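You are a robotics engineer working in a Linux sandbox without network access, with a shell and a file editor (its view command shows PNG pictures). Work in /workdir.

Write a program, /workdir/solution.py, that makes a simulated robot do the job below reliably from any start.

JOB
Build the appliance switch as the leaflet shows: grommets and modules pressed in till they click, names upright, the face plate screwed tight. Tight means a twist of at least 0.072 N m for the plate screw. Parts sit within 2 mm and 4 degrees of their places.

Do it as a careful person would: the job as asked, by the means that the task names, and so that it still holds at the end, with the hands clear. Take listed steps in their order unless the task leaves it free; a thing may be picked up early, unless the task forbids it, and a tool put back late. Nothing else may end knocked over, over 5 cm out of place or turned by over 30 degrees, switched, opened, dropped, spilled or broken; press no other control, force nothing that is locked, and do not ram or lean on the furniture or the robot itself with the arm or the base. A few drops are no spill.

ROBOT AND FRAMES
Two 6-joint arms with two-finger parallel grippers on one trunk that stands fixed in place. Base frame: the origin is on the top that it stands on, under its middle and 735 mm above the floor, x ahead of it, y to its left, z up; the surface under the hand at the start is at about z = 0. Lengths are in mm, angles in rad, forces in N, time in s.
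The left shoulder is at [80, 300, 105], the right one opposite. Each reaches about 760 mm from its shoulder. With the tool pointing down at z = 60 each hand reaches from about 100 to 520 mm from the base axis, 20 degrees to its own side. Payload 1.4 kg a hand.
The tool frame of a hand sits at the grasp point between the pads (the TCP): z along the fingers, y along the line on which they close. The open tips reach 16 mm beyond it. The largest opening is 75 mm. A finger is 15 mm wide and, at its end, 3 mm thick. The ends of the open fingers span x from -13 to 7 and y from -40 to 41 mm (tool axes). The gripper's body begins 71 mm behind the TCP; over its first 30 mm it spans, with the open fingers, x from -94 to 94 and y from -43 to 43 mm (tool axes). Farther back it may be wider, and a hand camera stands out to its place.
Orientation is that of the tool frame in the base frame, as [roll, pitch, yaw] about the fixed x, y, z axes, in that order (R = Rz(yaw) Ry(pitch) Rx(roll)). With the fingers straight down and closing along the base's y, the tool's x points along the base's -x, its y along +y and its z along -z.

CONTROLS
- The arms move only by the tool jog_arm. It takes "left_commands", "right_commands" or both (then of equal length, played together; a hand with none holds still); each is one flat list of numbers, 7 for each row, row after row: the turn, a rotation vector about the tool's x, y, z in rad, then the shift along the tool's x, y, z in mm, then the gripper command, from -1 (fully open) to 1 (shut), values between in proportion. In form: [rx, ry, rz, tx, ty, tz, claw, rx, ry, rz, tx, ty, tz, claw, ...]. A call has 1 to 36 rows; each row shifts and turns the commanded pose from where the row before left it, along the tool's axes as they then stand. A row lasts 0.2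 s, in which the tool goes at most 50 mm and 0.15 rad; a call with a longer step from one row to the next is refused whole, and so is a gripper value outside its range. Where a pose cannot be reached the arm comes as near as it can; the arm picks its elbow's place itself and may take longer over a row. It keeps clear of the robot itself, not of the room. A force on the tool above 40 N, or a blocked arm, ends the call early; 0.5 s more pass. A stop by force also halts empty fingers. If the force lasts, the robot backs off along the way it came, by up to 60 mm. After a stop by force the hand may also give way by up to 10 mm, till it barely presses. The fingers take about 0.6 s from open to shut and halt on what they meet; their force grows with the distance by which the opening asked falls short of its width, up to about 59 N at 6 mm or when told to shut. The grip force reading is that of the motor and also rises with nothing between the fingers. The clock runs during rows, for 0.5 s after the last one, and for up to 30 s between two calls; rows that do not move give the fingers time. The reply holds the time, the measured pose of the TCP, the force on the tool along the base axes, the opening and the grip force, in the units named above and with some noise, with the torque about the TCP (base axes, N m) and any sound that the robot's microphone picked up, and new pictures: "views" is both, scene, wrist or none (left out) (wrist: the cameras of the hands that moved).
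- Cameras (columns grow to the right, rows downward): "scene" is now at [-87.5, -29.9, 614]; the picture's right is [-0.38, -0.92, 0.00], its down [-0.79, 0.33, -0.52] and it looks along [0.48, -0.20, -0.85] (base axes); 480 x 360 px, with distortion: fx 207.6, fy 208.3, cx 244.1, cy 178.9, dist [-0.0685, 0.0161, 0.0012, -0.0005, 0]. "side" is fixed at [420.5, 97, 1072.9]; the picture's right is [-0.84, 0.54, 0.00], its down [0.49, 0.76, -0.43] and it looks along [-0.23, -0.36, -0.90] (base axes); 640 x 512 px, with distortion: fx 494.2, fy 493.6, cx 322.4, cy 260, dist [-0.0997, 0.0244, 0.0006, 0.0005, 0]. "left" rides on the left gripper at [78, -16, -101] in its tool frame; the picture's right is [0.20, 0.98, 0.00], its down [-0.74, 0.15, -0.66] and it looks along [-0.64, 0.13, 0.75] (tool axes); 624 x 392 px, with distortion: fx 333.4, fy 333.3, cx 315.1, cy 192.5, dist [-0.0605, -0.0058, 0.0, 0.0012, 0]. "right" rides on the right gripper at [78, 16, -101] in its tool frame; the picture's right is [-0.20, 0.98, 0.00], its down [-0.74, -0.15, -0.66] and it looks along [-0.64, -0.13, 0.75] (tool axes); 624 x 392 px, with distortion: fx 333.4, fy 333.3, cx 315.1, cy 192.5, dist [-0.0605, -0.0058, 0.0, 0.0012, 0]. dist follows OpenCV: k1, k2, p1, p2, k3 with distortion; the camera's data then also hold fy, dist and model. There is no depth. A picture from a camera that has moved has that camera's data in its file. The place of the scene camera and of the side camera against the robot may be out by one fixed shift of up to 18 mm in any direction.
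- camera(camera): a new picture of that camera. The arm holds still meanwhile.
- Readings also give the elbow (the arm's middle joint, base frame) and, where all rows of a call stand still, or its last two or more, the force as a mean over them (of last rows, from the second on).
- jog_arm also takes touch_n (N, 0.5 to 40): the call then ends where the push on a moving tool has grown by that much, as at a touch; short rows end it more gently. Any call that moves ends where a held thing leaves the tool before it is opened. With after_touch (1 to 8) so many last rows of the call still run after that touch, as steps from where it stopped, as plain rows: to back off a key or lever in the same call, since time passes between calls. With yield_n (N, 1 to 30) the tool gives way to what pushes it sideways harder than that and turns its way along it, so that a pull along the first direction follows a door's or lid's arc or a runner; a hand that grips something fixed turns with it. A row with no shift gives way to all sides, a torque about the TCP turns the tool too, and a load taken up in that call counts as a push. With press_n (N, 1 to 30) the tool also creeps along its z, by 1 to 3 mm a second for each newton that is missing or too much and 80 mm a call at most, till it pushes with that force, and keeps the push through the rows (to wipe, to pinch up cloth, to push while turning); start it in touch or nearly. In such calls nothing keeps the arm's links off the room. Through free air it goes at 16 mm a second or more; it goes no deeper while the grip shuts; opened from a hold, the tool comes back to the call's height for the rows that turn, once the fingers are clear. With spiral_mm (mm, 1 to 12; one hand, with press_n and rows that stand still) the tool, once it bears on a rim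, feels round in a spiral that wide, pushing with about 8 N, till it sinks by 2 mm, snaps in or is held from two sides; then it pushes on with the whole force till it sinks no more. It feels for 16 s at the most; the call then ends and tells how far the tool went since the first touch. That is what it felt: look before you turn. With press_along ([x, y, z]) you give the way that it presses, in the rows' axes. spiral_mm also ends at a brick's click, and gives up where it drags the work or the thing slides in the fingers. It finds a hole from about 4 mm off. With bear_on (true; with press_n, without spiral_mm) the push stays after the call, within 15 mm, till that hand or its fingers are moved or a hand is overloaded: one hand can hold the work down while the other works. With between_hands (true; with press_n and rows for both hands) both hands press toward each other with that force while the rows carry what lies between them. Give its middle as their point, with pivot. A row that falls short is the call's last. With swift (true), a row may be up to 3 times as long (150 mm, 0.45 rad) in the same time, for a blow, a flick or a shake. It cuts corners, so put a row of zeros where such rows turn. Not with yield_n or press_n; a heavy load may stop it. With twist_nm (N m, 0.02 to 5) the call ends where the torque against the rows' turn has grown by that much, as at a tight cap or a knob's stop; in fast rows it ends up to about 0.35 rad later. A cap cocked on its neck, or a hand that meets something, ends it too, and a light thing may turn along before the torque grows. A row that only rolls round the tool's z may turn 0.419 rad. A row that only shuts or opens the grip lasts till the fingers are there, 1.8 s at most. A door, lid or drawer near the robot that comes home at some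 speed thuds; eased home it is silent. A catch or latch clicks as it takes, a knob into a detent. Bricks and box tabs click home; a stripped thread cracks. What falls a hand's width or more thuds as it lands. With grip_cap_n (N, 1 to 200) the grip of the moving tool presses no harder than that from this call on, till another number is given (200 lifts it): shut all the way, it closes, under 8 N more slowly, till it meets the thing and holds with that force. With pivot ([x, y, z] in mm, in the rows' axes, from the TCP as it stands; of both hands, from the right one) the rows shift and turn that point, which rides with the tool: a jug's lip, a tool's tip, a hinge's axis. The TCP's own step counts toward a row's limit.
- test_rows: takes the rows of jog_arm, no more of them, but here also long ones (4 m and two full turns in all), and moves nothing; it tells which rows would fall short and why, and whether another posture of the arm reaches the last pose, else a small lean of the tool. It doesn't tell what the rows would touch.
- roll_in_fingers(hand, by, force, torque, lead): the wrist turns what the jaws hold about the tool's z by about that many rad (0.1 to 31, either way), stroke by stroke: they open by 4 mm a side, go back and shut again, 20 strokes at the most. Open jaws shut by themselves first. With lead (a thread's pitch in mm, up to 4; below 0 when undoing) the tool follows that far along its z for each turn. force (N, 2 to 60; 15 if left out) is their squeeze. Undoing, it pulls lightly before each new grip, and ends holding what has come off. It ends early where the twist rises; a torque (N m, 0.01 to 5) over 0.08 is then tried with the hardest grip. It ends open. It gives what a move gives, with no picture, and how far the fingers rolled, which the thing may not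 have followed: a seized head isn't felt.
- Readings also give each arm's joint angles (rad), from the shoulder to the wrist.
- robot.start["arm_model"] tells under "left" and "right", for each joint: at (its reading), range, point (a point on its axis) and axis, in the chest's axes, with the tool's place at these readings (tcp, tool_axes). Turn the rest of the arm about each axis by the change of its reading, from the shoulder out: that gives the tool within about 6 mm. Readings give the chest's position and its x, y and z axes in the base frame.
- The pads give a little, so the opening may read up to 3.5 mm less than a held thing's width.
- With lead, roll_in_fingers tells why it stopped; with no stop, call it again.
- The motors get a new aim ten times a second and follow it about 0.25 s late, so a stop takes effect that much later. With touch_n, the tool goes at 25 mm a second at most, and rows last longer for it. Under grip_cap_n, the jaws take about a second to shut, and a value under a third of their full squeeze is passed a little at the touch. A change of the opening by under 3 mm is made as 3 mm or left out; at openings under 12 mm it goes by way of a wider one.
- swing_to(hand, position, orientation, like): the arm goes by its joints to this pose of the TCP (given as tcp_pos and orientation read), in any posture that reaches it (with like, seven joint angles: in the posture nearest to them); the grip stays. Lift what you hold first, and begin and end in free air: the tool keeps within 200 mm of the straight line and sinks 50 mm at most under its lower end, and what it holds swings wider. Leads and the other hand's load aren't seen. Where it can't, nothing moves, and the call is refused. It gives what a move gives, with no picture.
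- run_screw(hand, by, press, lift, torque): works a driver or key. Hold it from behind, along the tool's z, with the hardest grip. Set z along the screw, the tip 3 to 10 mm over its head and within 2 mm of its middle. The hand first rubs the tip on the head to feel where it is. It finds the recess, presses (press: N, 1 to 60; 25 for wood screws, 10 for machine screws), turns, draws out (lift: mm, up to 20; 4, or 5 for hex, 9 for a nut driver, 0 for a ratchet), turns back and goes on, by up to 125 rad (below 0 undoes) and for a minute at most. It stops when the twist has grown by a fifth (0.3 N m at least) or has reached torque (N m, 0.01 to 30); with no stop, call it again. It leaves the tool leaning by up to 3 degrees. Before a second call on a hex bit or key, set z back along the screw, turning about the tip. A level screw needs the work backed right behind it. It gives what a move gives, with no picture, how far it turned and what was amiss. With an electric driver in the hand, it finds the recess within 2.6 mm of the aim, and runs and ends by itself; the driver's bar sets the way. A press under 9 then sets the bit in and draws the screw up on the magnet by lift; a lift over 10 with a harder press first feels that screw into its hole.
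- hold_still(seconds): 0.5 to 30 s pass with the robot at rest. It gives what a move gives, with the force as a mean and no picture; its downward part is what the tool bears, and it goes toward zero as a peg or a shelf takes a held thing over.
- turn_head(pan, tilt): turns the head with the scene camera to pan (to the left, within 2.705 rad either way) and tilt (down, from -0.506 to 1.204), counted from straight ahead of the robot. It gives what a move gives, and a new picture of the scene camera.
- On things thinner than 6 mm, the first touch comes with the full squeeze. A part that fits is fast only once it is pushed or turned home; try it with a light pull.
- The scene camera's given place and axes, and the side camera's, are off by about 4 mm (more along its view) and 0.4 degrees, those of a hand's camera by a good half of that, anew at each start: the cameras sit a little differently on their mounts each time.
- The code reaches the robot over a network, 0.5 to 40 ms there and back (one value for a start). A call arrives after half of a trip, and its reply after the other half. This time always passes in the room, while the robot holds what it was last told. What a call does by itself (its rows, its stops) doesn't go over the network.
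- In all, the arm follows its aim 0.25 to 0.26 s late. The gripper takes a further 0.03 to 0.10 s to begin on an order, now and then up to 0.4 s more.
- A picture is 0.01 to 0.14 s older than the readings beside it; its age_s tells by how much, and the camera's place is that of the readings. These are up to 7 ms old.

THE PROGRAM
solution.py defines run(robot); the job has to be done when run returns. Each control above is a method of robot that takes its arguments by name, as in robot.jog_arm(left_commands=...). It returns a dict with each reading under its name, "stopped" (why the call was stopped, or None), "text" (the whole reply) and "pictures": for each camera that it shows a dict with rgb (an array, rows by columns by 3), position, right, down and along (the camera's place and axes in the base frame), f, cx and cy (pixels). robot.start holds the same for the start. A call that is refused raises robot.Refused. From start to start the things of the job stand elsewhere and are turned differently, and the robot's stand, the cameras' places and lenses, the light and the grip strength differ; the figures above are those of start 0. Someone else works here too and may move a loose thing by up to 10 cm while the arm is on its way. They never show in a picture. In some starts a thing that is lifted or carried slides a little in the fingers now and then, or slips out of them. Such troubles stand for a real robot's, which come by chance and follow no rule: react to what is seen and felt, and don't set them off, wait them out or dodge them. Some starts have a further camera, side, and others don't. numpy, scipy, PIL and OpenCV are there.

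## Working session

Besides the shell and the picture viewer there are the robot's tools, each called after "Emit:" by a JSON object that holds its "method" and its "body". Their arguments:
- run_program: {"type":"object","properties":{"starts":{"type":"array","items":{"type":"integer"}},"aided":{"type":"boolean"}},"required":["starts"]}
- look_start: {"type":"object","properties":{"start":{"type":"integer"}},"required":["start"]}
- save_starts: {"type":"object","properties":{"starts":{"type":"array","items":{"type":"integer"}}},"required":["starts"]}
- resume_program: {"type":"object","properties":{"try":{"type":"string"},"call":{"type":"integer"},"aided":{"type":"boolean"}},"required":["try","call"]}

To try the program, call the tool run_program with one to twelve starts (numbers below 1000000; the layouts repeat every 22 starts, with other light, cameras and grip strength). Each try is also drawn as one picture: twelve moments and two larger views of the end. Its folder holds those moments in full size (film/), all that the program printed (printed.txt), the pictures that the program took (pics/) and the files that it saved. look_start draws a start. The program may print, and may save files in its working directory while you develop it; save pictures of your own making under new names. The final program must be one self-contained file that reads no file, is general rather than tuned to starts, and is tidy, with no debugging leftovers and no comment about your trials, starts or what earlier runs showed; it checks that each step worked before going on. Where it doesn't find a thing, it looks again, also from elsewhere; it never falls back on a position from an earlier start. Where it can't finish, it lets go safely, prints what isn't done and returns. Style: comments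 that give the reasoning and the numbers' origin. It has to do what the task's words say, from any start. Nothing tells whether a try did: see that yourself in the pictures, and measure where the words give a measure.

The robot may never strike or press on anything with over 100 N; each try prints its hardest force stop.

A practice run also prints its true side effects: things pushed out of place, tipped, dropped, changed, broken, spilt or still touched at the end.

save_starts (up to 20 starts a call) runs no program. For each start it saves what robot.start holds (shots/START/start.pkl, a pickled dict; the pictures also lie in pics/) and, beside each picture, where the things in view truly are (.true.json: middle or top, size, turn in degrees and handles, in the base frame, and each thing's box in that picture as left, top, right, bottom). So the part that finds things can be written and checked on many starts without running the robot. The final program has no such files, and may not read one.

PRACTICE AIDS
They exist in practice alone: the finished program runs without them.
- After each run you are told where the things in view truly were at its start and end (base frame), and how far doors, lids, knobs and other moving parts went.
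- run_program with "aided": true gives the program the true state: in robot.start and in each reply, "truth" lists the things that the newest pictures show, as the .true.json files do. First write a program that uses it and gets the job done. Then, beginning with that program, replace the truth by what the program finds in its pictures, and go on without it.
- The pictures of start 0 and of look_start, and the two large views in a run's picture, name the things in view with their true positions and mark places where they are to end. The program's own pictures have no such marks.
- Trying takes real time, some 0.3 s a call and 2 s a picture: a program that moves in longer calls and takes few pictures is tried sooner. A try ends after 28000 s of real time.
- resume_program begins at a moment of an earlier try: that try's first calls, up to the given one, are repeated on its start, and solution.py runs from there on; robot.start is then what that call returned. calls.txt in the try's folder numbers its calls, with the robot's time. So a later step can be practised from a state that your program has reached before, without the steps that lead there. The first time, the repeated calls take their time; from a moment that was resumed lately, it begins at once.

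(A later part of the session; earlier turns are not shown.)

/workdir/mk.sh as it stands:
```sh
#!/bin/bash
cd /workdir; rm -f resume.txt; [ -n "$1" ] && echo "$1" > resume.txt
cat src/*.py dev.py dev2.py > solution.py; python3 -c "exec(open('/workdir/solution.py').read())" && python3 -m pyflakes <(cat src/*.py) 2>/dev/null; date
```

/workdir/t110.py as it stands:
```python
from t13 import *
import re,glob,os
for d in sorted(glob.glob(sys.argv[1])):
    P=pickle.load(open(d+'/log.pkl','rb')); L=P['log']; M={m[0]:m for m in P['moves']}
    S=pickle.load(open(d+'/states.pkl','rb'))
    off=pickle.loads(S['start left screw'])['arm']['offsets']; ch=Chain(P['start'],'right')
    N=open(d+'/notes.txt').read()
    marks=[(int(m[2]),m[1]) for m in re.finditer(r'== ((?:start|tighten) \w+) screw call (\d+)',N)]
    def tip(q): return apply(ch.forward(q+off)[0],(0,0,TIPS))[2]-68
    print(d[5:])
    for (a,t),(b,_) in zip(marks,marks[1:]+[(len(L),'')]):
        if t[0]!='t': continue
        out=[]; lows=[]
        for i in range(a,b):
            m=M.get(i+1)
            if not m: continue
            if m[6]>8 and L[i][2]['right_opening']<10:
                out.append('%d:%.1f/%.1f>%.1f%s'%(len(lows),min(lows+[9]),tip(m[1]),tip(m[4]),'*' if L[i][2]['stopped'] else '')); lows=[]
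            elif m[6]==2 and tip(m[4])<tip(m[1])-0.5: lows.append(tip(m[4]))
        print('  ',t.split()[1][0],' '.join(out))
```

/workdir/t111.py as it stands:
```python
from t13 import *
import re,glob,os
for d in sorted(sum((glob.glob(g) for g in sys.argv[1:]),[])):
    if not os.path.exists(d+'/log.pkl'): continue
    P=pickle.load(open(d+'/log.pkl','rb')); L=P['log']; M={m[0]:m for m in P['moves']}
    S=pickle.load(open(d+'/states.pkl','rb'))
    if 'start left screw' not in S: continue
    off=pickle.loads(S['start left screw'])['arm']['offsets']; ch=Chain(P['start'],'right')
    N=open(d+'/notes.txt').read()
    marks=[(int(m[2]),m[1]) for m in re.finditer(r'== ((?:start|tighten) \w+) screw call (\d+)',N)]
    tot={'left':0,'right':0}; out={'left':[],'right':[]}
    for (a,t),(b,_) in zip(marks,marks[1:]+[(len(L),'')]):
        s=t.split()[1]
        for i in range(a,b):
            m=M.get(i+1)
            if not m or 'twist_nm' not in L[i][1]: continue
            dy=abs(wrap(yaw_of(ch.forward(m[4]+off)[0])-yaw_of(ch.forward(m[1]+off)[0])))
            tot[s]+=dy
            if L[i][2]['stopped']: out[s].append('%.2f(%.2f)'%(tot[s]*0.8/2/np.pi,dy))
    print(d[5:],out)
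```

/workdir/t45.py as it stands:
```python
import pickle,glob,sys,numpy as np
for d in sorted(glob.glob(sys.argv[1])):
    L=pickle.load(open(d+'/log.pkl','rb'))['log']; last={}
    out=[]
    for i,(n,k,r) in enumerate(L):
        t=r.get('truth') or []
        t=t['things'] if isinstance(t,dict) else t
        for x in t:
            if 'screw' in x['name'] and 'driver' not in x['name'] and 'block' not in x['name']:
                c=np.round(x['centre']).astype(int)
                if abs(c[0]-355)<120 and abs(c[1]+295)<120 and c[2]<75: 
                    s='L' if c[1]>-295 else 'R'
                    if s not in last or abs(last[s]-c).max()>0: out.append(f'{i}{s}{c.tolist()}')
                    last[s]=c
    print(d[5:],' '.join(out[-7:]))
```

```bash
cd /workdir && mkdir -p src_059 && cp src/*.py src_059/ && ./mk.sh
```

```text
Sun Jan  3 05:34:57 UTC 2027
```

Emit:
{"method": "run_program", "body": {"starts": [140,141,142,143,144,145,146,147,148,149,150,151], "aided": true}}

```text
start 140: the program ran to its end; ended at 1986 s after 1047 calls; force stops 0; side effects: none; picture: runs/059_start140/film.png
truly, at the start (base frame, mm): grid yoke middle [214.0, -59.0, 22.0], turned -98.0 degrees; grid yoke middle [291.0, -69.0, 22.0], turned -98.0 degrees; face plate middle [417.0, -86.0, 22.0], turned -98.0 degrees; cable grommet middle [408.0, -469.0, 8.0], turned -92.0 degrees; cable grommet middle [408.0, -520.0, 8.0], turned -114.0 degrees; oven switch module middle [342.0, -519.0, 17.0], turned -84.0 degrees; hob switch module middle [252.0, -569.0, 17.0], turned -63.0 degrees; hood switch module middle [353.0, -667.0, 17.0], turned -121.0 degrees; boiling tap switch module middle [159.0, -365.0, 17.0], turned -84.0 degrees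; fridge switch module middle [143.0, -602.0, 17.0], turned -75.0 degrees; freezer switch module middle [399.0, -580.0, 17.0], turned -96.0 degrees; dishwasher switch module middle [179.0, -505.0, 17.0], turned -68.0 degrees; wine cooler switch module middle [297.0, -466.0, 17.0], turned -111.0 degrees; plate screw middle [475.0, -546.0, 21.0], turned -72.0 degrees; leg socket middle [356.0, 243.0, 28.0], turned -90.0 degrees; levelling foot middle [465.0, 243.0, 21.0], turned -90.0 degrees
truly, at the end (base frame, mm): grid yoke middle [322.0, -294.0, 52.0], turned -90.0 degrees; grid yoke middle [386.0, -294.0, 52.0], turned -90.0 degrees; face plate middle [354.0, -295.0, 64.0], turned -90.0 degrees; cable grommet middle [366.0, -266.0, 23.0], turned -153.0 degrees; cable grommet middle [366.0, -322.0, 23.0], turned 7.0 degrees; oven switch module middle [386.0, -254.0, 55.0], turned -90.0 degrees; hob switch module middle [386.0, -281.0, 56.0], turned -90.0 degrees; hood switch module middle [386.0, -308.0, 56.0], turned -90.0 degrees; boiling tap switch module middle [386.0, -335.0, 55.0], turned -90.0 degrees; fridge switch module middle [322.0, -254.0, 56.0], turned -90.0 degrees; freezer switch module middle [322.0, -281.0, 55.0], turned -91.0 degrees; dishwasher switch module middle [322.0, -308.0, 56.0], turned -91.0 degrees; wine cooler switch module middle [322.0, -335.0, 56.0], turned -90.0 degrees; leg socket middle [356.0, 243.0, 28.0], turned -90.0 degrees; levelling foot middle [465.0, 243.0, 21.0], turned -90.0 degrees; socket block middle [310.0, 243.0, 9.0], turned -90.0 degrees
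truly, parts that move: way bar (green end pushed in: it drives in; red: o slides from -5 (shut) to 5 (open) mm: 5 at the start, 5 to 5 on the way, 5 at the end; electric cross screwdriver shaft turns from 0 (shut) to 360 (open) degrees: -0 at the start, -0 to -0 on the way, -0 at the end
The switch is built.

start 141: the program ran to its end; ended at 1973 s after 1023 calls; force stops 0; side effects: none; picture: runs/059_start141/film.png
truly, at the start (base frame, mm): grid yoke middle [187.0, -91.0, 22.0], turned -85.0 degrees; grid yoke middle [265.0, -85.0, 22.0], turned -85.0 degrees; face plate middle [392.0, -75.0, 22.0], turned -85.0 degrees; cable grommet middle [398.0, -441.0, 8.0], turned -86.0 degrees; cable grommet middle [385.0, -495.0, 8.0], turned -86.0 degrees; oven switch module middle [328.0, -517.0, 17.0], turned -104.0 degrees; hob switch module middle [182.0, -582.0, 17.0], turned -113.0 degrees; hood switch module middle [306.0, -639.0, 17.0], turned -106.0 degrees; boiling tap switch module middle [141.0, -389.0, 17.0], turned -84.0 degrees; fridge switch module middle [225.0, -637.0, 17.0], turned -122.0 degrees; freezer switch module middle [295.0, -584.0, 17.0], turned -61.0 degrees; dishwasher switch module middle [176.0, -463.0, 17.0], turned -112.0 degrees; wine cooler switch module middle [278.0, -462.0, 17.0], turned -85.0 degrees; leg socket middle [356.0, 243.0, 28.0], turned -90.0 degrees; levelling foot middle [465.0, 243.0, 21.0], turned -90.0 degrees; socket block middle [310.0, 243.0, 9.0], turned -90.0 degrees
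truly, at the end (base frame, mm): grid yoke middle [321.0, -294.0, 52.0], turned -90.0 degrees; grid yoke middle [385.0, -294.0, 52.0], turned -90.0 degrees; face plate middle [354.0, -294.0, 64.0], turned -90.0 degrees; cable grommet middle [365.0, -266.0, 23.0], turned -145.0 degrees; cable grommet middle [365.0, -322.0, 23.0], turned 35.0 degrees; oven switch module middle [385.0, -253.0, 56.0], turned -90.0 degrees; hob switch module middle [385.0, -280.0, 56.0], turned -91.0 degrees; hood switch module middle [385.0, -307.0, 56.0], turned -91.0 degrees; boiling tap switch module middle [385.0, -334.0, 56.0], turned -90.0 degrees; fridge switch module middle [321.0, -253.0, 56.0], turned -90.0 degrees; freezer switch module middle [321.0, -280.0, 55.0], turned -91.0 degrees; dishwasher switch module middle [321.0, -307.0, 56.0], turned -91.0 degrees; wine cooler switch module middle [321.0, -334.0, 56.0], turned -90.0 degrees; leg socket middle [356.0, 243.0, 28.0], turned -90.0 degrees; levelling foot middle [465.0, 243.0, 21.0], turned -90.0 degrees; socket block middle [310.0, 243.0, 9.0], turned -90.0 degrees
truly, parts that move: way bar (green end pushed in: it drives in; red: o slides from -5 (shut) to 5 (open) mm: 5 at the start, 5 to 5 on the way, 5 at the end; electric cross screwdriver shaft turns from 0 (shut) to 360 (open) degrees: -0 at the start, -0 to -0 on the way, -0 at the end
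The switch is built.

start 142: the program ran to its end; ended at 2115 s after 1033 calls; force stops 0; side effects: none; picture: runs/059_start142/film.png
truly, at the start (base frame, mm): grid yoke middle [169.0, -83.0, 22.0], turned -87.0 degrees; grid yoke middle [247.0, -79.0, 22.0], turned -87.0 degrees; face plate middle [374.0, -73.0, 22.0], turned -87.0 degrees; cable grommet middle [388.0, -456.0, 8.0], turned -105.0 degrees; cable grommet middle [389.0, -528.0, 8.0], turned -102.0 degrees; oven switch module middle [298.0, -515.0, 17.0], turned -58.0 degrees; hob switch module middle [169.0, -540.0, 17.0], turned -110.0 degrees; hood switch module middle [338.0, -675.0, 17.0], turned -103.0 degrees; boiling tap switch module middle [185.0, -420.0, 17.0], turned -109.0 degrees; fridge switch module middle [237.0, -579.0, 17.0], turned -121.0 degrees; freezer switch module middle [357.0, -604.0, 17.0], turned -73.0 degrees; dishwasher switch module middle [227.0, -484.0, 17.0], turned -88.0 degrees; wine cooler switch module middle [306.0, -442.0, 17.0], turned -89.0 degrees; leg socket middle [356.0, 243.0, 28.0], turned -90.0 degrees; levelling foot middle [465.0, 243.0, 21.0], turned -90.0 degrees; socket block middle [310.0, 243.0, 9.0], turned -90.0 degrees
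truly, at the end (base frame, mm): grid yoke middle [321.0, -294.0, 52.0], turned -90.0 degrees; grid yoke middle [385.0, -293.0, 52.0], turned -90.0 degrees; face plate middle [353.0, -294.0, 64.0], turned -90.0 degrees; cable grommet middle [365.0, -266.0, 23.0], turned -165.0 degrees; cable grommet middle [365.0, -322.0, 23.0], turned 17.0 degrees; oven switch module middle [385.0, -253.0, 55.0], turned -90.0 degrees; hob switch module middle [385.0, -280.0, 56.0], turned -90.0 degrees; hood switch module middle [385.0, -307.0, 56.0], turned -90.0 degrees; boiling tap switch module middle [386.0, -334.0, 55.0], turned -89.0 degrees; fridge switch module middle [320.0, -253.0, 56.0], turned -90.0 degrees; freezer switch module middle [321.0, -280.0, 56.0], turned -90.0 degrees; dishwasher switch module middle [321.0, -307.0, 55.0], turned -90.0 degrees; wine cooler switch module middle [321.0, -334.0, 56.0], turned -90.0 degrees; leg socket middle [356.0, 243.0, 28.0], turned -90.0 degrees; levelling foot middle [465.0, 243.0, 21.0], turned -90.0 degrees; socket block middle [310.0, 243.0, 9.0], turned -90.0 degrees
The switch is built.

start 143: the program ran to its end; ended at 2286 s after 1037 calls; force stops 0; side effects: none; picture: runs/059_start143/film.png
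truly, at the start (base frame, mm): grid yoke middle [187.0, -98.0, 22.0], turned -90.0 degrees; grid yoke middle [265.0, -99.0, 22.0], turned -90.0 degrees; face plate middle [392.0, -100.0, 22.0], turned -90.0 degrees; cable grommet middle [352.0, -447.0, 8.0], turned -85.0 degrees; cable grommet middle [392.0, -528.0, 8.0], turned -83.0 degrees; oven switch module middle [307.0, -511.0, 17.0], turned -77.0 degrees; hob switch module middle [256.0, -575.0, 17.0], turned -85.0 degrees; hood switch module middle [393.0, -592.0, 17.0], turned -103.0 degrees; boiling tap switch module middle [182.0, -467.0, 17.0], turned -78.0 degrees; fridge switch module middle [208.0, -647.0, 17.0], turned -94.0 degrees; freezer switch module middle [335.0, -571.0, 17.0], turned -101.0 degrees; dishwasher switch module middle [220.0, -517.0, 17.0], turned -80.0 degrees; wine cooler switch module middle [272.0, -445.0, 17.0], turned -82.0 degrees; leg socket middle [356.0, 243.0, 28.0], turned -90.0 degrees; levelling foot middle [465.0, 243.0, 21.0], turned -90.0 degrees; socket block middle [310.0, 243.0, 9.0], turned -90.0 degrees
truly, at the end (base frame, mm): grid yoke middle [323.0, -295.0, 52.0], turned -90.0 degrees; grid yoke middle [387.0, -295.0, 52.0], turned -90.0 degrees; face plate middle [362.0, -198.0, 46.0], turned -90.0 degrees; cable grommet middle [367.0, -267.0, 23.0], turned -145.0 degrees; cable grommet middle [367.0, -323.0, 23.0], turned 38.0 degrees; oven switch module middle [386.0, -254.0, 56.0], turned -90.0 degrees; hob switch module middle [386.0, -281.0, 56.0], turned -90.0 degrees; hood switch module middle [386.0, -308.0, 56.0], turned -90.0 degrees; boiling tap switch module middle [386.0, -335.0, 56.0], turned -90.0 degrees; fridge switch module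 middle [323.0, -254.0, 56.0], turned -90.0 degrees; freezer switch module middle [323.0, -281.0, 57.0], turned -90.0 degrees; dishwasher switch module middle [323.0, -308.0, 56.0], turned -90.0 degrees; wine cooler switch module middle [323.0, -335.0, 56.0], turned -91.0 degrees; plate screw middle [442.0, -521.0, 21.0], turned -115.0 degrees; leg socket middle [356.0, 243.0, 28.0], turned -90.0 degrees; levelling foot middle [465.0, 243.0, 21.0], turned -90.0 degrees
truly, parts that move: way bar (green end pushed in: it drives in; red: o slides from -5 (shut) to 5 (open) mm: 5 at the start, 5 to 5 on the way, 5 at the end
bottom yoke: the yoke has shifted in the fingers
freezer module: the module is not where it was seen
freezer module: the module is not where it was seen
face plate: stopped in row 15 (right hand): the held thing left the tool; the commanded pose is now the measured one
face plate: no face plate is to be found
face plate: no face plate is to be found
face plate: no face plate is to be found
face plate: no face plate is to be found
face plate: no face plate is to be found
face plate: no face plate is to be found
face plate: no face plate is to be found
face plate: no face plate is to be found
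face plate: no face plate is to be found
face plate: no face plate is to be found
face plate: no face plate is to be found
Stopped: face plate: given up. Not done: face plate, left screw, right screw, tightening.

start 144: the program ran to its end; ended at 2083 s after 1078 calls; force stops 0; side effects: none; picture: runs/059_start144/film.png
truly, at the start (base frame, mm): grid yoke middle [228.0, -92.0, 22.0], turned -89.0 degrees; grid yoke middle [306.0, -90.0, 22.0], turned -89.0 degrees; face plate middle [433.0, -87.0, 22.0], turned -89.0 degrees; cable grommet middle [398.0, -465.0, 8.0], turned -94.0 degrees; cable grommet middle [395.0, -511.0, 8.0], turned -94.0 degrees; oven switch module middle [198.0, -372.0, 17.0], turned -93.0 degrees; hob switch module middle [127.0, -530.0, 17.0], turned -81.0 degrees; hood switch module middle [354.0, -639.0, 17.0], turned -70.0 degrees; boiling tap switch module middle [182.0, -450.0, 17.0], turned -62.0 degrees; fridge switch module middle [216.0, -604.0, 17.0], turned -51.0 degrees; freezer switch module middle [337.0, -512.0, 17.0], turned -79.0 degrees; dishwasher switch module middle [292.0, -562.0, 17.0], turned -75.0 degrees; wine cooler switch module middle [311.0, -443.0, 17.0], turned -88.0 degrees; leg socket middle [356.0, 243.0, 28.0], turned -90.0 degrees; levelling foot middle [465.0, 243.0, 21.0], turned -90.0 degrees; socket block middle [310.0, 243.0, 9.0], turned -90.0 degrees
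truly, at the end (base frame, mm): grid yoke middle [322.0, -294.0, 52.0], turned -90.0 degrees; grid yoke middle [385.0, -294.0, 52.0], turned -90.0 degrees; face plate middle [354.0, -294.0, 64.0], turned -90.0 degrees; cable grommet middle [365.0, -266.0, 23.0], turned -154.0 degrees; cable grommet middle [365.0, -322.0, 23.0], turned -35.0 degrees; oven switch module middle [385.0, -253.0, 55.0], turned -90.0 degrees; hob switch module middle [385.0, -280.0, 56.0], turned -90.0 degrees; hood switch module middle [385.0, -307.0, 56.0], turned -91.0 degrees; boiling tap switch module middle [385.0, -334.0, 56.0], turned -90.0 degrees; fridge switch module middle [322.0, -253.0, 56.0], turned -91.0 degrees; freezer switch module middle [322.0, -280.0, 56.0], turned -90.0 degrees; dishwasher switch module middle [322.0, -307.0, 56.0], turned -91.0 degrees; wine cooler switch module middle [322.0, -334.0, 56.0], turned -90.0 degrees; leg socket middle [356.0, 243.0, 28.0], turned -90.0 degrees; levelling foot middle [465.0, 243.0, 21.0], turned -90.0 degrees; socket block middle [310.0, 243.0, 9.0], turned -90.0 degrees
truly, parts that move: electric cross screwdriver shaft turns from 0 (shut) to 360 (open) degrees: -0 at the start, -0 to -0 on the way, -0 at the end; way bar (green end pushed in: it drives in; red: o slides from -5 (shut) to 5 (open) mm: 5 at the start, 5 to 5 on the way, 5 at the end
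face plate: the face plate is not where it was seen
The switch is built.

start 145: the program ran to its end; ended at 1901 s after 956 calls; force stops 0; side effects: none; picture: runs/059_start145/film.png
truly, at the start (base frame, mm): grid yoke middle [162.0, -90.0, 22.0], turned -87.0 degrees; grid yoke middle [240.0, -86.0, 22.0], turned -87.0 degrees; face plate middle [366.0, -81.0, 22.0], turned -87.0 degrees; cable grommet middle [340.0, -466.0, 8.0], turned -124.0 degrees; cable grommet middle [435.0, -510.0, 8.0], turned -122.0 degrees; oven switch module middle [336.0, -518.0, 17.0], turned -82.0 degrees; hob switch module middle [142.0, -519.0, 17.0], turned -64.0 degrees; hood switch module middle [318.0, -637.0, 17.0], turned -78.0 degrees; boiling tap switch module middle [183.0, -373.0, 17.0], turned -88.0 degrees; fridge switch module middle [191.0, -595.0, 17.0], turned -99.0 degrees; freezer switch module middle [294.0, -583.0, 17.0], turned -75.0 degrees; dishwasher switch module middle [279.0, -532.0, 17.0], turned -89.0 degrees; wine cooler switch module middle [254.0, -480.0, 17.0], turned -114.0 degrees; leg socket middle [356.0, 243.0, 28.0], turned -90.0 degrees; levelling foot middle [465.0, 243.0, 21.0], turned -90.0 degrees; socket block middle [310.0, 243.0, 9.0], turned -90.0 degrees
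truly, at the end (base frame, mm): grid yoke middle [321.0, -294.0, 52.0], turned -90.0 degrees; grid yoke middle [384.0, -293.0, 52.0], turned -90.0 degrees; face plate middle [353.0, -294.0, 64.0], turned -90.0 degrees; cable grommet middle [365.0, -266.0, 23.0], turned 176.0 degrees; cable grommet middle [365.0, -322.0, 23.0], turned -32.0 degrees; oven switch module middle [384.0, -253.0, 56.0], turned -90.0 degrees; hob switch module middle [384.0, -280.0, 55.0], turned -90.0 degrees; hood switch module middle [384.0, -307.0, 56.0], turned -90.0 degrees; boiling tap switch module middle [385.0, -334.0, 56.0], turned -90.0 degrees; fridge switch module middle [321.0, -253.0, 56.0], turned -91.0 degrees; freezer switch module middle [321.0, -280.0, 56.0], turned -91.0 degrees; dishwasher switch module middle [321.0, -307.0, 56.0], turned -90.0 degrees; wine cooler switch module middle [321.0, -334.0, 56.0], turned -90.0 degrees; leg socket middle [356.0, 243.0, 28.0], turned -90.0 degrees; levelling foot middle [465.0, 243.0, 21.0], turned -90.0 degrees; socket block middle [310.0, 243.0, 9.0], turned -90.0 degrees
The switch is built.

start 146: the program ran to its end; ended at 1991 s after 1030 calls; force stops 0; side effects: none; picture: runs/059_start146/film.png
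truly, at the start (base frame, mm): grid yoke middle [105.0, -62.0, 22.0], turned -98.0 degrees; grid yoke middle [182.0, -73.0, 22.0], turned -98.0 degrees; face plate middle [308.0, -92.0, 22.0], turned -98.0 degrees; cable grommet middle [390.0, -455.0, 8.0], turned -90.0 degrees; cable grommet middle [364.0, -508.0, 8.0], turned -81.0 degrees; oven switch module middle [311.0, -504.0, 17.0], turned -98.0 degrees; hob switch module middle [163.0, -523.0, 17.0], turned -67.0 degrees; hood switch module middle [325.0, -630.0, 17.0], turned -70.0 degrees; boiling tap switch module middle [172.0, -332.0, 17.0], turned -84.0 degrees; fridge switch module middle [148.0, -619.0, 17.0], turned -57.0 degrees; freezer switch module middle [246.0, -467.0, 17.0], turned -99.0 degrees; dishwasher switch module middle [186.0, -399.0, 17.0], turned -99.0 degrees; wine cooler switch module middle [328.0, -446.0, 17.0], turned -88.0 degrees; leg socket middle [356.0, 243.0, 28.0], turned -90.0 degrees; levelling foot middle [465.0, 243.0, 21.0], turned -90.0 degrees; socket block middle [310.0, 243.0, 9.0], turned -90.0 degrees
truly, at the end (base frame, mm): grid yoke middle [321.0, -294.0, 52.0], turned -90.0 degrees; grid yoke middle [384.0, -294.0, 52.0], turned -90.0 degrees; face plate middle [352.0, -294.0, 64.0], turned -90.0 degrees; cable grommet middle [365.0, -266.0, 23.0], turned -150.0 degrees; cable grommet middle [365.0, -322.0, 23.0], turned 10.0 degrees; oven switch module middle [384.0, -253.0, 55.0], turned -90.0 degrees; hob switch module middle [384.0, -280.0, 55.0], turned -90.0 degrees; hood switch module middle [384.0, -307.0, 55.0], turned -90.0 degrees; boiling tap switch module middle [384.0, -334.0, 56.0], turned -90.0 degrees; fridge switch module middle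 [320.0, -253.0, 56.0], turned -91.0 degrees; freezer switch module middle [321.0, -280.0, 55.0], turned -91.0 degrees; dishwasher switch module middle [320.0, -307.0, 55.0], turned -90.0 degrees; wine cooler switch module middle [320.0, -334.0, 55.0], turned -90.0 degrees; leg socket middle [356.0, 243.0, 28.0], turned -90.0 degrees; levelling foot middle [465.0, 243.0, 21.0], turned -90.0 degrees; socket block middle [310.0, 243.0, 9.0], turned -90.0 degrees
truly, parts that move: way bar (green end pushed in: it drives in; red: o slides from -5 (shut) to 5 (open) mm: 5 at the start, 5 to 5 on the way, 5 at the end; electric cross screwdriver shaft turns from 0 (shut) to 360 (open) degrees: -0 at the start, -0 to -0 on the way, -0 at the end
The switch is built.

start 147: the program ran to its end; ended at 921 s after 2959 calls; force stops 0; side effects: none; picture: runs/059_start147/film.png
truly, at the start (base frame, mm): grid yoke middle [111.0, -110.0, 22.0], turned -84.0 degrees; grid yoke middle [188.0, -102.0, 22.0], turned -84.0 degrees; face plate middle [315.0, -89.0, 22.0], turned -84.0 degrees; cable grommet middle [343.0, -452.0, 8.0], turned -102.0 degrees; cable grommet middle [378.0, -515.0, 8.0], turned -57.0 degrees; oven switch module middle [316.0, -501.0, 17.0], turned -84.0 degrees; hob switch module middle [180.0, -590.0, 17.0], turned -105.0 degrees; hood switch module middle [277.0, -665.0, 17.0], turned -88.0 degrees; boiling tap switch module middle [202.0, -362.0, 17.0], turned -94.0 degrees; fridge switch module middle [113.0, -583.0, 17.0], turned -108.0 degrees; freezer switch module middle [177.0, -486.0, 17.0], turned -90.0 degrees; dishwasher switch module middle [290.0, -557.0, 17.0], turned -111.0 degrees; wine cooler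 switch module middle [284.0, -443.0, 17.0], turned -93.0 degrees; leg socket middle [356.0, 243.0, 28.0], turned -90.0 degrees; levelling foot middle [465.0, 243.0, 21.0], turned -90.0 degrees; socket block middle [310.0, 243.0, 9.0], turned -90.0 degrees
truly, at the end (base frame, mm): grid yoke middle [323.0, -295.0, 52.0], turned -90.0 degrees; grid yoke middle [387.0, -295.0, 52.0], turned -90.0 degrees; face plate middle [315.0, -89.0, 22.0], turned -84.0 degrees; cable grommet middle [367.0, -267.0, 23.0], turned -163.0 degrees; cable grommet middle [367.0, -323.0, 23.0], turned 34.0 degrees; oven switch module middle [316.0, -501.0, 17.0], turned -84.0 degrees; hob switch module middle [180.0, -590.0, 17.0], turned -105.0 degrees; hood switch module middle [277.0, -665.0, 17.0], turned -88.0 degrees; boiling tap switch module middle [132.0, -331.0, 17.0], turned -93.0 degrees; fridge switch module middle [113.0, -583.0, 17.0], turned -108.0 degrees; freezer switch module middle [177.0, -486.0, 17.0], turned -90.0 degrees; dishwasher switch module middle [290.0, -557.0, 17.0], turned -111.0 degrees; wine cooler switch module middle [284.0, -443.0, 17.0], turned -93.0 degrees; leg socket middle [356.0, 243.0, 28.0], turned -90.0 degrees; levelling foot middle [465.0, 243.0, 21.0], turned -90.0 degrees; socket block middle [310.0, 243.0, 9.0], turned -90.0 degrees
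tap module: the module is not where it was seen
tap module: the module is not where it was seen
tap module: the module is out of reach
tap module: the module is out of reach
tap module: the module is out of reach
tap module: the module is out of reach
tap module: the module is out of reach
tap module: the module is out of reach
tap module: the module is out of reach
tap module: the module is out of reach
tap module: the module is out of reach
tap module: the module is out of reach
Stopped: tap module: given up. Not done: tap module, hood module, hob module, oven module, wine module, dishes module, freezer module, fridge module, face plate, left screw, right screw, tightening.

start 148: the program ran to its end; ended at 1844 s after 967 calls; force stops 0; side effects: none; picture: runs/059_start148/film.png
truly, at the start (base frame, mm): grid yoke middle [179.0, -84.0, 22.0], turned -92.0 degrees; grid yoke middle [257.0, -87.0, 22.0], turned -92.0 degrees; face plate middle [384.0, -91.0, 22.0], turned -92.0 degrees; cable grommet middle [386.0, -453.0, 8.0], turned -100.0 degrees; cable grommet middle [390.0, -513.0, 8.0], turned -90.0 degrees; oven switch module middle [295.0, -518.0, 17.0], turned -82.0 degrees; hob switch module middle [177.0, -494.0, 17.0], turned -55.0 degrees; hood switch module middle [197.0, -561.0, 17.0], turned -85.0 degrees; boiling tap switch module middle [186.0, -401.0, 17.0], turned -68.0 degrees; fridge switch module middle [375.0, -611.0, 17.0], turned -79.0 degrees; freezer switch module middle [382.0, -559.0, 17.0], turned -92.0 degrees; dishwasher switch module middle [256.0, -467.0, 17.0], turned -77.0 degrees; wine cooler switch module middle [328.0, -472.0, 17.0], turned -102.0 degrees; leg socket middle [356.0,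 243.0, 28.0], turned -90.0 degrees; levelling foot middle [465.0, 243.0, 21.0], turned -90.0 degrees; socket block middle [310.0, 243.0, 9.0], turned -90.0 degrees
truly, at the end (base frame, mm): grid yoke middle [322.0, -294.0, 52.0], turned -90.0 degrees; grid yoke middle [386.0, -294.0, 52.0], turned -90.0 degrees; face plate middle [353.0, -295.0, 64.0], turned -90.0 degrees; cable grommet middle [365.0, -266.0, 23.0], turned -160.0 degrees; cable grommet middle [366.0, -322.0, 23.0], turned -29.0 degrees; oven switch module middle [385.0, -254.0, 56.0], turned -90.0 degrees; hob switch module middle [385.0, -281.0, 55.0], turned -90.0 degrees; hood switch module middle [386.0, -308.0, 55.0], turned -90.0 degrees; boiling tap switch module middle [386.0, -335.0, 55.0], turned -90.0 degrees; fridge switch module middle [322.0, -254.0, 56.0], turned -90.0 degrees; freezer switch module middle [322.0, -281.0, 56.0], turned -91.0 degrees; dishwasher switch module middle [322.0, -308.0, 55.0], turned -90.0 degrees; wine cooler switch module middle [322.0, -335.0, 55.0], turned -90.0 degrees; leg socket middle [356.0, 243.0, 28.0], turned -90.0 degrees; levelling foot middle [465.0, 243.0, 21.0], turned -90.0 degrees; socket block middle [310.0, 243.0, 9.0], turned -90.0 degrees
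truly, parts that move: way bar (green end pushed in: it drives in; red: o slides from -5 (shut) to 5 (open) mm: 5 at the start, 5 to 5 on the way, 5 at the end; electric cross screwdriver shaft turns from 0 (shut) to 360 (open) degrees: -0 at the start, -0 to -0 on the way, -0 at the end
The switch is built.

start 149: the program ran to its end; ended at 2234 s after 1133 calls; force stops 0; side effects: none; picture: runs/059_start149/film.png
truly, at the start (base frame, mm): grid yoke middle [152.0, -59.0, 22.0], turned -100.0 degrees; grid yoke middle [229.0, -72.0, 22.0], turned -100.0 degrees; face plate middle [354.0, -93.0, 22.0], turned -100.0 degrees; cable grommet middle [290.0, -454.0, 8.0], turned -89.0 degrees; cable grommet middle [366.0, -451.0, 8.0], turned -103.0 degrees; oven switch module middle [297.0, -510.0, 17.0], turned -106.0 degrees; hob switch module middle [190.0, -555.0, 17.0], turned -92.0 degrees; hood switch module middle [402.0, -612.0, 17.0], turned -88.0 degrees; boiling tap switch module middle [183.0, -369.0, 17.0], turned -100.0 degrees; fridge switch module middle [160.0, -615.0, 17.0], turned -125.0 degrees; freezer switch module middle [412.0, -562.0, 17.0], turned -55.0 degrees; dishwasher switch module middle [184.0, -479.0, 17.0], turned -88.0 degrees; wine cooler switch module middle [201.0, -420.0, 17.0], turned -89.0 degrees; plate screw middle [500.0, -505.0, 21.0], turned -109.0 degrees; leg socket middle [356.0, 243.0, 28.0], turned -90.0 degrees; levelling foot middle [465.0, 243.0, 21.0], turned -90.0 degrees
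truly, at the end (base frame, mm): grid yoke middle [321.0, -294.0, 52.0], turned -90.0 degrees; grid yoke middle [385.0, -293.0, 52.0], turned -90.0 degrees; face plate middle [352.0, -294.0, 64.0], turned 90.0 degrees; cable grommet middle [365.0, -322.0, 23.0], turned 32.0 degrees; cable grommet middle [365.0, -266.0, 23.0], turned -164.0 degrees; oven switch module middle [385.0, -253.0, 55.0], turned -90.0 degrees; hob switch module middle [385.0, -280.0, 55.0], turned -90.0 degrees; hood switch module middle [385.0, -307.0, 55.0], turned -90.0 degrees; boiling tap switch module middle [385.0, -334.0, 55.0], turned -90.0 degrees; fridge switch module middle [320.0, -253.0, 55.0], turned -90.0 degrees; freezer switch module middle [320.0, -280.0, 56.0], turned -90.0 degrees; dishwasher switch module middle [321.0, -307.0, 55.0], turned -90.0 degrees; wine cooler switch module middle [321.0, -334.0, 55.0], turned -90.0 degrees; leg socket middle [356.0, 243.0, 28.0], turned -90.0 degrees; levelling foot middle [465.0, 243.0, 21.0], turned -90.0 degrees; socket block middle [310.0, 243.0, 9.0], turned -90.0 degrees
truly, parts that move: way bar (green end pushed in: it drives in; red: o slides from -5 (shut) to 5 (open) mm: 5 at the start, 5 to 5 on the way, 5 at the end; electric cross screwdriver shaft turns from 0 (shut) to 360 (open) degrees: -0 at the start, -0 to -0 on the way, -0 at the end
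hood module: a pose on the way is out of reach
hood module: a pose on the way is out of reach
hood module: a pose on the way is out of reach
hood module: a pose on the way is out of reach
hood module: a pose on the way is out of reach
hood module: a pose on the way is out of reach
hood module: a pose on the way is out of reach
face plate: stopped in row 10 (right hand): the held thing left the tool; the commanded pose is now the measured one
face plate: it is not home yet
face plate: it is not home yet
face plate: stopped in row 4 (right hand): the held thing left the tool; the commanded pose is now the measured one
The switch is built.

start 150: the program ran to its end; ended at 2029 s after 1056 calls; force stops 0; side effects: none; picture: runs/059_start150/film.png
truly, at the start (base frame, mm): grid yoke middle [191.0, -99.0, 22.0], turned -91.0 degrees; grid yoke middle [269.0, -100.0, 22.0], turned -91.0 degrees; face plate middle [396.0, -102.0, 22.0], turned -91.0 degrees; cable grommet middle [385.0, -457.0, 8.0], turned -93.0 degrees; cable grommet middle [399.0, -515.0, 8.0], turned -61.0 degrees; oven switch module middle [334.0, -508.0, 17.0], turned -105.0 degrees; hob switch module middle [178.0, -585.0, 17.0], turned -53.0 degrees; hood switch module middle [411.0, -567.0, 17.0], turned -98.0 degrees; boiling tap switch module middle [160.0, -353.0, 17.0], turned -103.0 degrees; fridge switch module middle [253.0, -623.0, 17.0], turned -80.0 degrees; freezer switch module middle [400.0, -612.0, 17.0], turned -97.0 degrees; dishwasher switch module middle [196.0, -409.0, 17.0], turned -119.0 degrees; wine cooler switch module middle [290.0, -456.0, 17.0], turned -69.0 degrees; plate screw middle [458.0, -495.0, 21.0], turned -96.0 degrees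; leg socket middle [356.0, 243.0, 28.0], turned -90.0 degrees; levelling foot middle [465.0, 243.0, 21.0], turned -90.0 degrees
truly, at the end (base frame, mm): grid yoke middle [322.0, -294.0, 52.0], turned -90.0 degrees; grid yoke middle [385.0, -294.0, 52.0], turned -90.0 degrees; face plate middle [354.0, -294.0, 64.0], turned -90.0 degrees; cable grommet middle [365.0, -266.0, 23.0], turned -152.0 degrees; cable grommet middle [365.0, -322.0, 23.0], turned 59.0 degrees; oven switch module middle [385.0, -254.0, 56.0], turned -91.0 degrees; hob switch module middle [385.0, -281.0, 56.0], turned -90.0 degrees; hood switch module middle [385.0, -308.0, 56.0], turned -90.0 degrees; boiling tap switch module middle [385.0, -335.0, 55.0], turned -90.0 degrees; fridge switch module middle [322.0, -254.0, 56.0], turned -91.0 degrees; freezer switch module middle [322.0, -281.0, 56.0], turned -91.0 degrees; dishwasher switch module middle [322.0, -308.0, 56.0], turned -90.0 degrees; wine cooler switch module middle [322.0, -335.0, 56.0], turned -90.0 degrees; leg socket middle [356.0, 243.0, 28.0], turned -90.0 degrees; levelling foot middle [465.0, 243.0, 21.0], turned -90.0 degrees; socket block middle [310.0, 243.0, 9.0], turned -90.0 degrees
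truly, parts that move: way bar (green end pushed in: it drives in; red: o slides from -5 (shut) to 5 (open) mm: 5 at the start, 5 to 5 on the way, 5 at the end; electric cross screwdriver shaft turns from 0 (shut) to 360 (open) degrees: -0 at the start, -0 to -0 on the way, -0 at the end
The switch is built.

start 151: the program ran to its end; ended at 2040 s after 1014 calls; force stops 0; side effects: none; picture: runs/059_start151/film.png
truly, at the start (base frame, mm): grid yoke middle [182.0, -102.0, 22.0], turned -90.0 degrees; grid yoke middle [260.0, -102.0, 22.0], turned -90.0 degrees; face plate middle [387.0, -103.0, 22.0], turned -90.0 degrees; cable grommet middle [354.0, -448.0, 8.0], turned -115.0 degrees; cable grommet middle [384.0, -521.0, 8.0], turned -107.0 degrees; oven switch module middle [296.0, -503.0, 17.0], turned -90.0 degrees; hob switch module middle [134.0, -477.0, 17.0], turned -61.0 degrees; hood switch module middle [319.0, -669.0, 17.0], turned -72.0 degrees; boiling tap switch module middle [181.0, -356.0, 17.0], turned -62.0 degrees; fridge switch module middle [197.0, -620.0, 17.0], turned -92.0 degrees; freezer switch module middle [364.0, -597.0, 17.0], turned -55.0 degrees; dishwasher switch module middle [299.0, -581.0, 17.0], turned -74.0 degrees; wine cooler switch module middle [225.0, -445.0, 17.0], turned -124.0 degrees; leg socket middle [356.0, 243.0, 28.0], turned -90.0 degrees; levelling foot middle [465.0, 243.0, 21.0], turned -90.0 degrees; socket block middle [310.0, 243.0, 9.0], turned -90.0 degrees
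truly, at the end (base frame, mm): grid yoke middle [322.0, -294.0, 52.0], turned -90.0 degrees; grid yoke middle [386.0, -294.0, 52.0], turned -90.0 degrees; face plate middle [354.0, -294.0, 64.0], turned -91.0 degrees; cable grommet middle [366.0, -266.0, 23.0], turned -175.0 degrees; cable grommet middle [366.0, -322.0, 23.0], turned 14.0 degrees; oven switch module middle [386.0, -254.0, 56.0], turned -91.0 degrees; hob switch module middle [386.0, -281.0, 56.0], turned -91.0 degrees; hood switch module middle [386.0, -308.0, 56.0], turned -90.0 degrees; boiling tap switch module middle [386.0, -335.0, 55.0], turned -91.0 degrees; fridge switch module middle [322.0, -254.0, 56.0], turned -91.0 degrees; freezer switch module middle [322.0, -281.0, 56.0], turned -91.0 degrees; dishwasher switch module middle [322.0, -308.0, 56.0], turned -91.0 degrees; wine cooler switch module middle [322.0, -335.0, 56.0], turned -90.0 degrees; leg socket middle [356.0, 243.0, 28.0], turned -90.0 degrees; levelling foot middle [465.0, 243.0, 21.0], turned -90.0 degrees; socket block middle [310.0, 243.0, 9.0], turned -90.0 degrees
The switch is built.
```

```bash
cd /workdir && python3 t97.py 'runs/059*' && python3 t110.py 'runs/059_start14[0124]' && python3 t111.py 'runs/059*'; python3 t45.py 'runs/059*' | tail -30
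```

```text
059_start140 strokes 32 truth
059_start141 strokes 32 truth
059_start142 strokes 32 truth
059_start144 strokes 32 truth
059_start145 strokes 32 truth
059_start146 strokes 32 truth
059_start148 strokes 32 truth
059_start149 strokes 32 truth
059_start150 strokes 32 truth
059_start151 strokes 32 truth
059_start140
   l 1:3.2/3.3>3.5 1:3.9/4.0>3.9 2:3.1/3.1>2.9 1:2.7/2.7>2.7 1:2.7/2.7>2.5 1:2.3/2.3>2.4 2:2.0/2.1>2.0 6:1.1/1.7>1.5 1:1.4/1.5>1.5 1:1.5/1.4>1.3* 5:0.4/0.8>0.9* 3:0.1/0.8>1.1
   r 2:3.2/3.0>3.3 1:3.9/3.9>3.9 1:3.9/4.0>4.3 1:2.6/2.6>3.0 1:1.9/1.8>2.6 1:1.9/1.9>2.4 4:2.5/2.5>2.8 1:1.6/1.5>1.6 1:1.3/0.9>1.2 1:0.9/1.0>1.1* 1:1.3/1.2>1.4* 3:0.3/1.2>1.6
059_start141
   l 1:3.6/3.7>2.9 2:3.3/3.5>3.2 1:3.3/3.2>2.5 1:2.7/2.7>2.1 3:2.7/2.7>2.2 1:1.9/1.8>1.3 2:0.4/2.2>1.5 4:1.4/2.1>1.4 5:1.8/1.8>1.1 3:1.2/1.1>0.7* 2:0.2/1.1>1.1* 2:0.3/1.4>1.0
   r 1:3.9/3.8>3.2 1:3.1/3.1>2.3 2:3.7/3.5>3.1 1:2.1/2.1>1.6 1:2.1/2.1>1.6 1:2.7/2.7>2.0 1:1.9/2.0>1.2 3:0.2/2.2>1.3 10:0.4/1.8>1.2 1:1.6/1.5>0.9* 7:-0.2/1.3>1.4* 3:-0.1/1.5>1.3
059_start142
   l 1:2.8/2.6>3.2 2:3.1/3.1>3.1 1:2.9/2.9>2.9 2:3.5/3.7>3.3 1:3.2/3.1>3.3 1:2.1/2.2>2.1 1:2.2/2.4>2.2 2:1.7/1.6>1.5 1:1.6/1.8>1.7 1:1.5/1.4>1.6* 4:-0.1/0.6>0.8* 1:1.2/1.1>1.4
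   r 1:3.3/3.2>3.3 1:2.3/2.2>2.9 1:3.3/3.4>3.3 2:3.2/3.2>3.2 1:2.3/2.2>2.3 1:2.9/3.3>3.3 2:2.2/2.3>2.5 1:1.7/1.6>1.7 1:1.2/1.1>1.3 1:1.2/1.1>1.3* 1:1.1/1.0>1.1* 5:-0.3/1.0>1.2
059_start144
   l 1:4.2/4.3>3.8 1:3.2/3.4>3.1 1:3.5/3.4>2.8 2:3.5/3.4>3.1 1:2.7/2.7>2.7 1:1.8/1.7>2.0 6:1.4/2.5>2.1 2:1.7/1.8>1.5 1:1.4/1.4>1.3 1:1.2/1.2>0.7* 1:1.1/1.0>1.0* 1:1.1/1.1>1.1
   r 1:3.5/3.2>3.6 1:3.7/3.6>3.6 2:3.4/3.4>3.7 2:2.2/2.1>2.3 1:1.8/1.8>2.1 3:2.8/3.0>2.8 2:0.9/2.6>2.8 8:0.1/1.9>1.7 4:1.0/1.9>1.7 1:0.9/0.8>0.8* 1:0.8/0.8>1.0* 1:1.0/1.0>1.2
059_start140 {'left': ['4.90(2.16)', '4.91(0.04)'], 'right': ['4.91(2.23)', '4.92(0.10)']}
059_start141 {'left': ['4.84(1.67)', '4.85(0.02)'], 'right': ['4.84(1.73)', '4.87(0.21)']}
059_start142 {'left': ['4.84(1.67)', '4.85(0.05)'], 'right': ['4.84(1.75)', '4.85(0.06)']}
059_start144 {'left': ['4.85(1.72)', '4.85(0.03)'], 'right': ['4.85(1.73)', '4.86(0.08)']}
059_start145 {'left': ['4.85(1.71)', '4.86(0.07)'], 'right': ['4.84(1.70)', '4.85(0.02)']}
059_start146 {'left': ['4.85(1.70)', '4.85(0.03)'], 'right': ['4.85(1.75)', '4.86(0.08)']}
059_start148 {'left': ['4.84(1.63)', '4.84(0.05)'], 'right': ['4.83(1.67)', '4.84(0.04)']}
059_start149 {'left': ['4.85(1.70)', '4.86(0.11)'], 'right': ['4.83(1.68)', '4.85(0.09)']}
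059_start150 {'left': ['4.91(2.24)', '4.93(0.13)'], 'right': ['4.84(1.71)', '4.85(0.05)']}
059_start151 {'left': ['4.85(1.72)', '4.85(0.01)'], 'right': ['4.83(1.68)', '4.84(0.05)']}
059_start140 816L[354, -234, 64] 840L[354, -234, 63] 882L[354, -234, 62] 937R[354, -355, 65] 954R[354, -355, 64] 978R[354, -355, 63] 1011R[354, -355, 62]
059_start141 786L[353, -234, 63] 824L[353, -234, 62] 889R[354, -354, 64] 912L[353, -233, 62] 912R[353, -354, 64] 913R[353, -354, 63] 970R[353, -354, 62]
059_start142 878L[353, -234, 63] 879L[353, -234, 62] 902L[353, -233, 62] 938R[354, -354, 64] 965R[354, -354, 63] 992R[354, -354, 62] 1006R[353, -354, 62]
059_start143 
059_start144 906L[354, -234, 62] 959R[354, -354, 64] 992R[354, -354, 63] 1002L[353, -234, 62] 1049R[354, -354, 62] 1057L[353, -233, 62] 1064R[353, -354, 62]
059_start145 782R[354, -354, 65] 805L[353, -234, 62] 864R[354, -354, 64] 891L[353, -233, 62] 891R[354, -354, 63] 904R[353, -354, 63] 921R[353, -354, 62]
059_start146 918R[353, -354, 65] 919R[354, -354, 65] 925R[353, -354, 65] 926R[353, -354, 64] 953R[353, -354, 63] 995R[353, -354, 62] 1002L[352, -233, 62]
059_start147 
059_start148 753L[354, -234, 63] 786L[354, -234, 62] 793R[354, -354, 65] 843L[353, -234, 62] 860R[354, -354, 64] 887R[354, -354, 63] 920R[354, -354, 62]
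059_start149 922L[353, -234, 63] 946L[353, -234, 62] 1011R[354, -354, 64] 1019L[353, -233, 62] 1040R[353, -354, 64] 1041R[353, -354, 63] 1098R[353, -354, 62]
059_start150 910L[354, -234, 62] 956R[354, -354, 65] 963L[353, -234, 62] 964R[354, -354, 64] 988R[354, -354, 63] 1017R[353, -354, 63] 1018R[353, -354, 62]
059_start151 811R[354, -355, 65] 812L[354, -234, 63] 839L[354, -234, 62] 901R[354, -355, 64] 937R[354, -355, 63] 953R[354, -354, 63] 982R[354, -354, 62]
```

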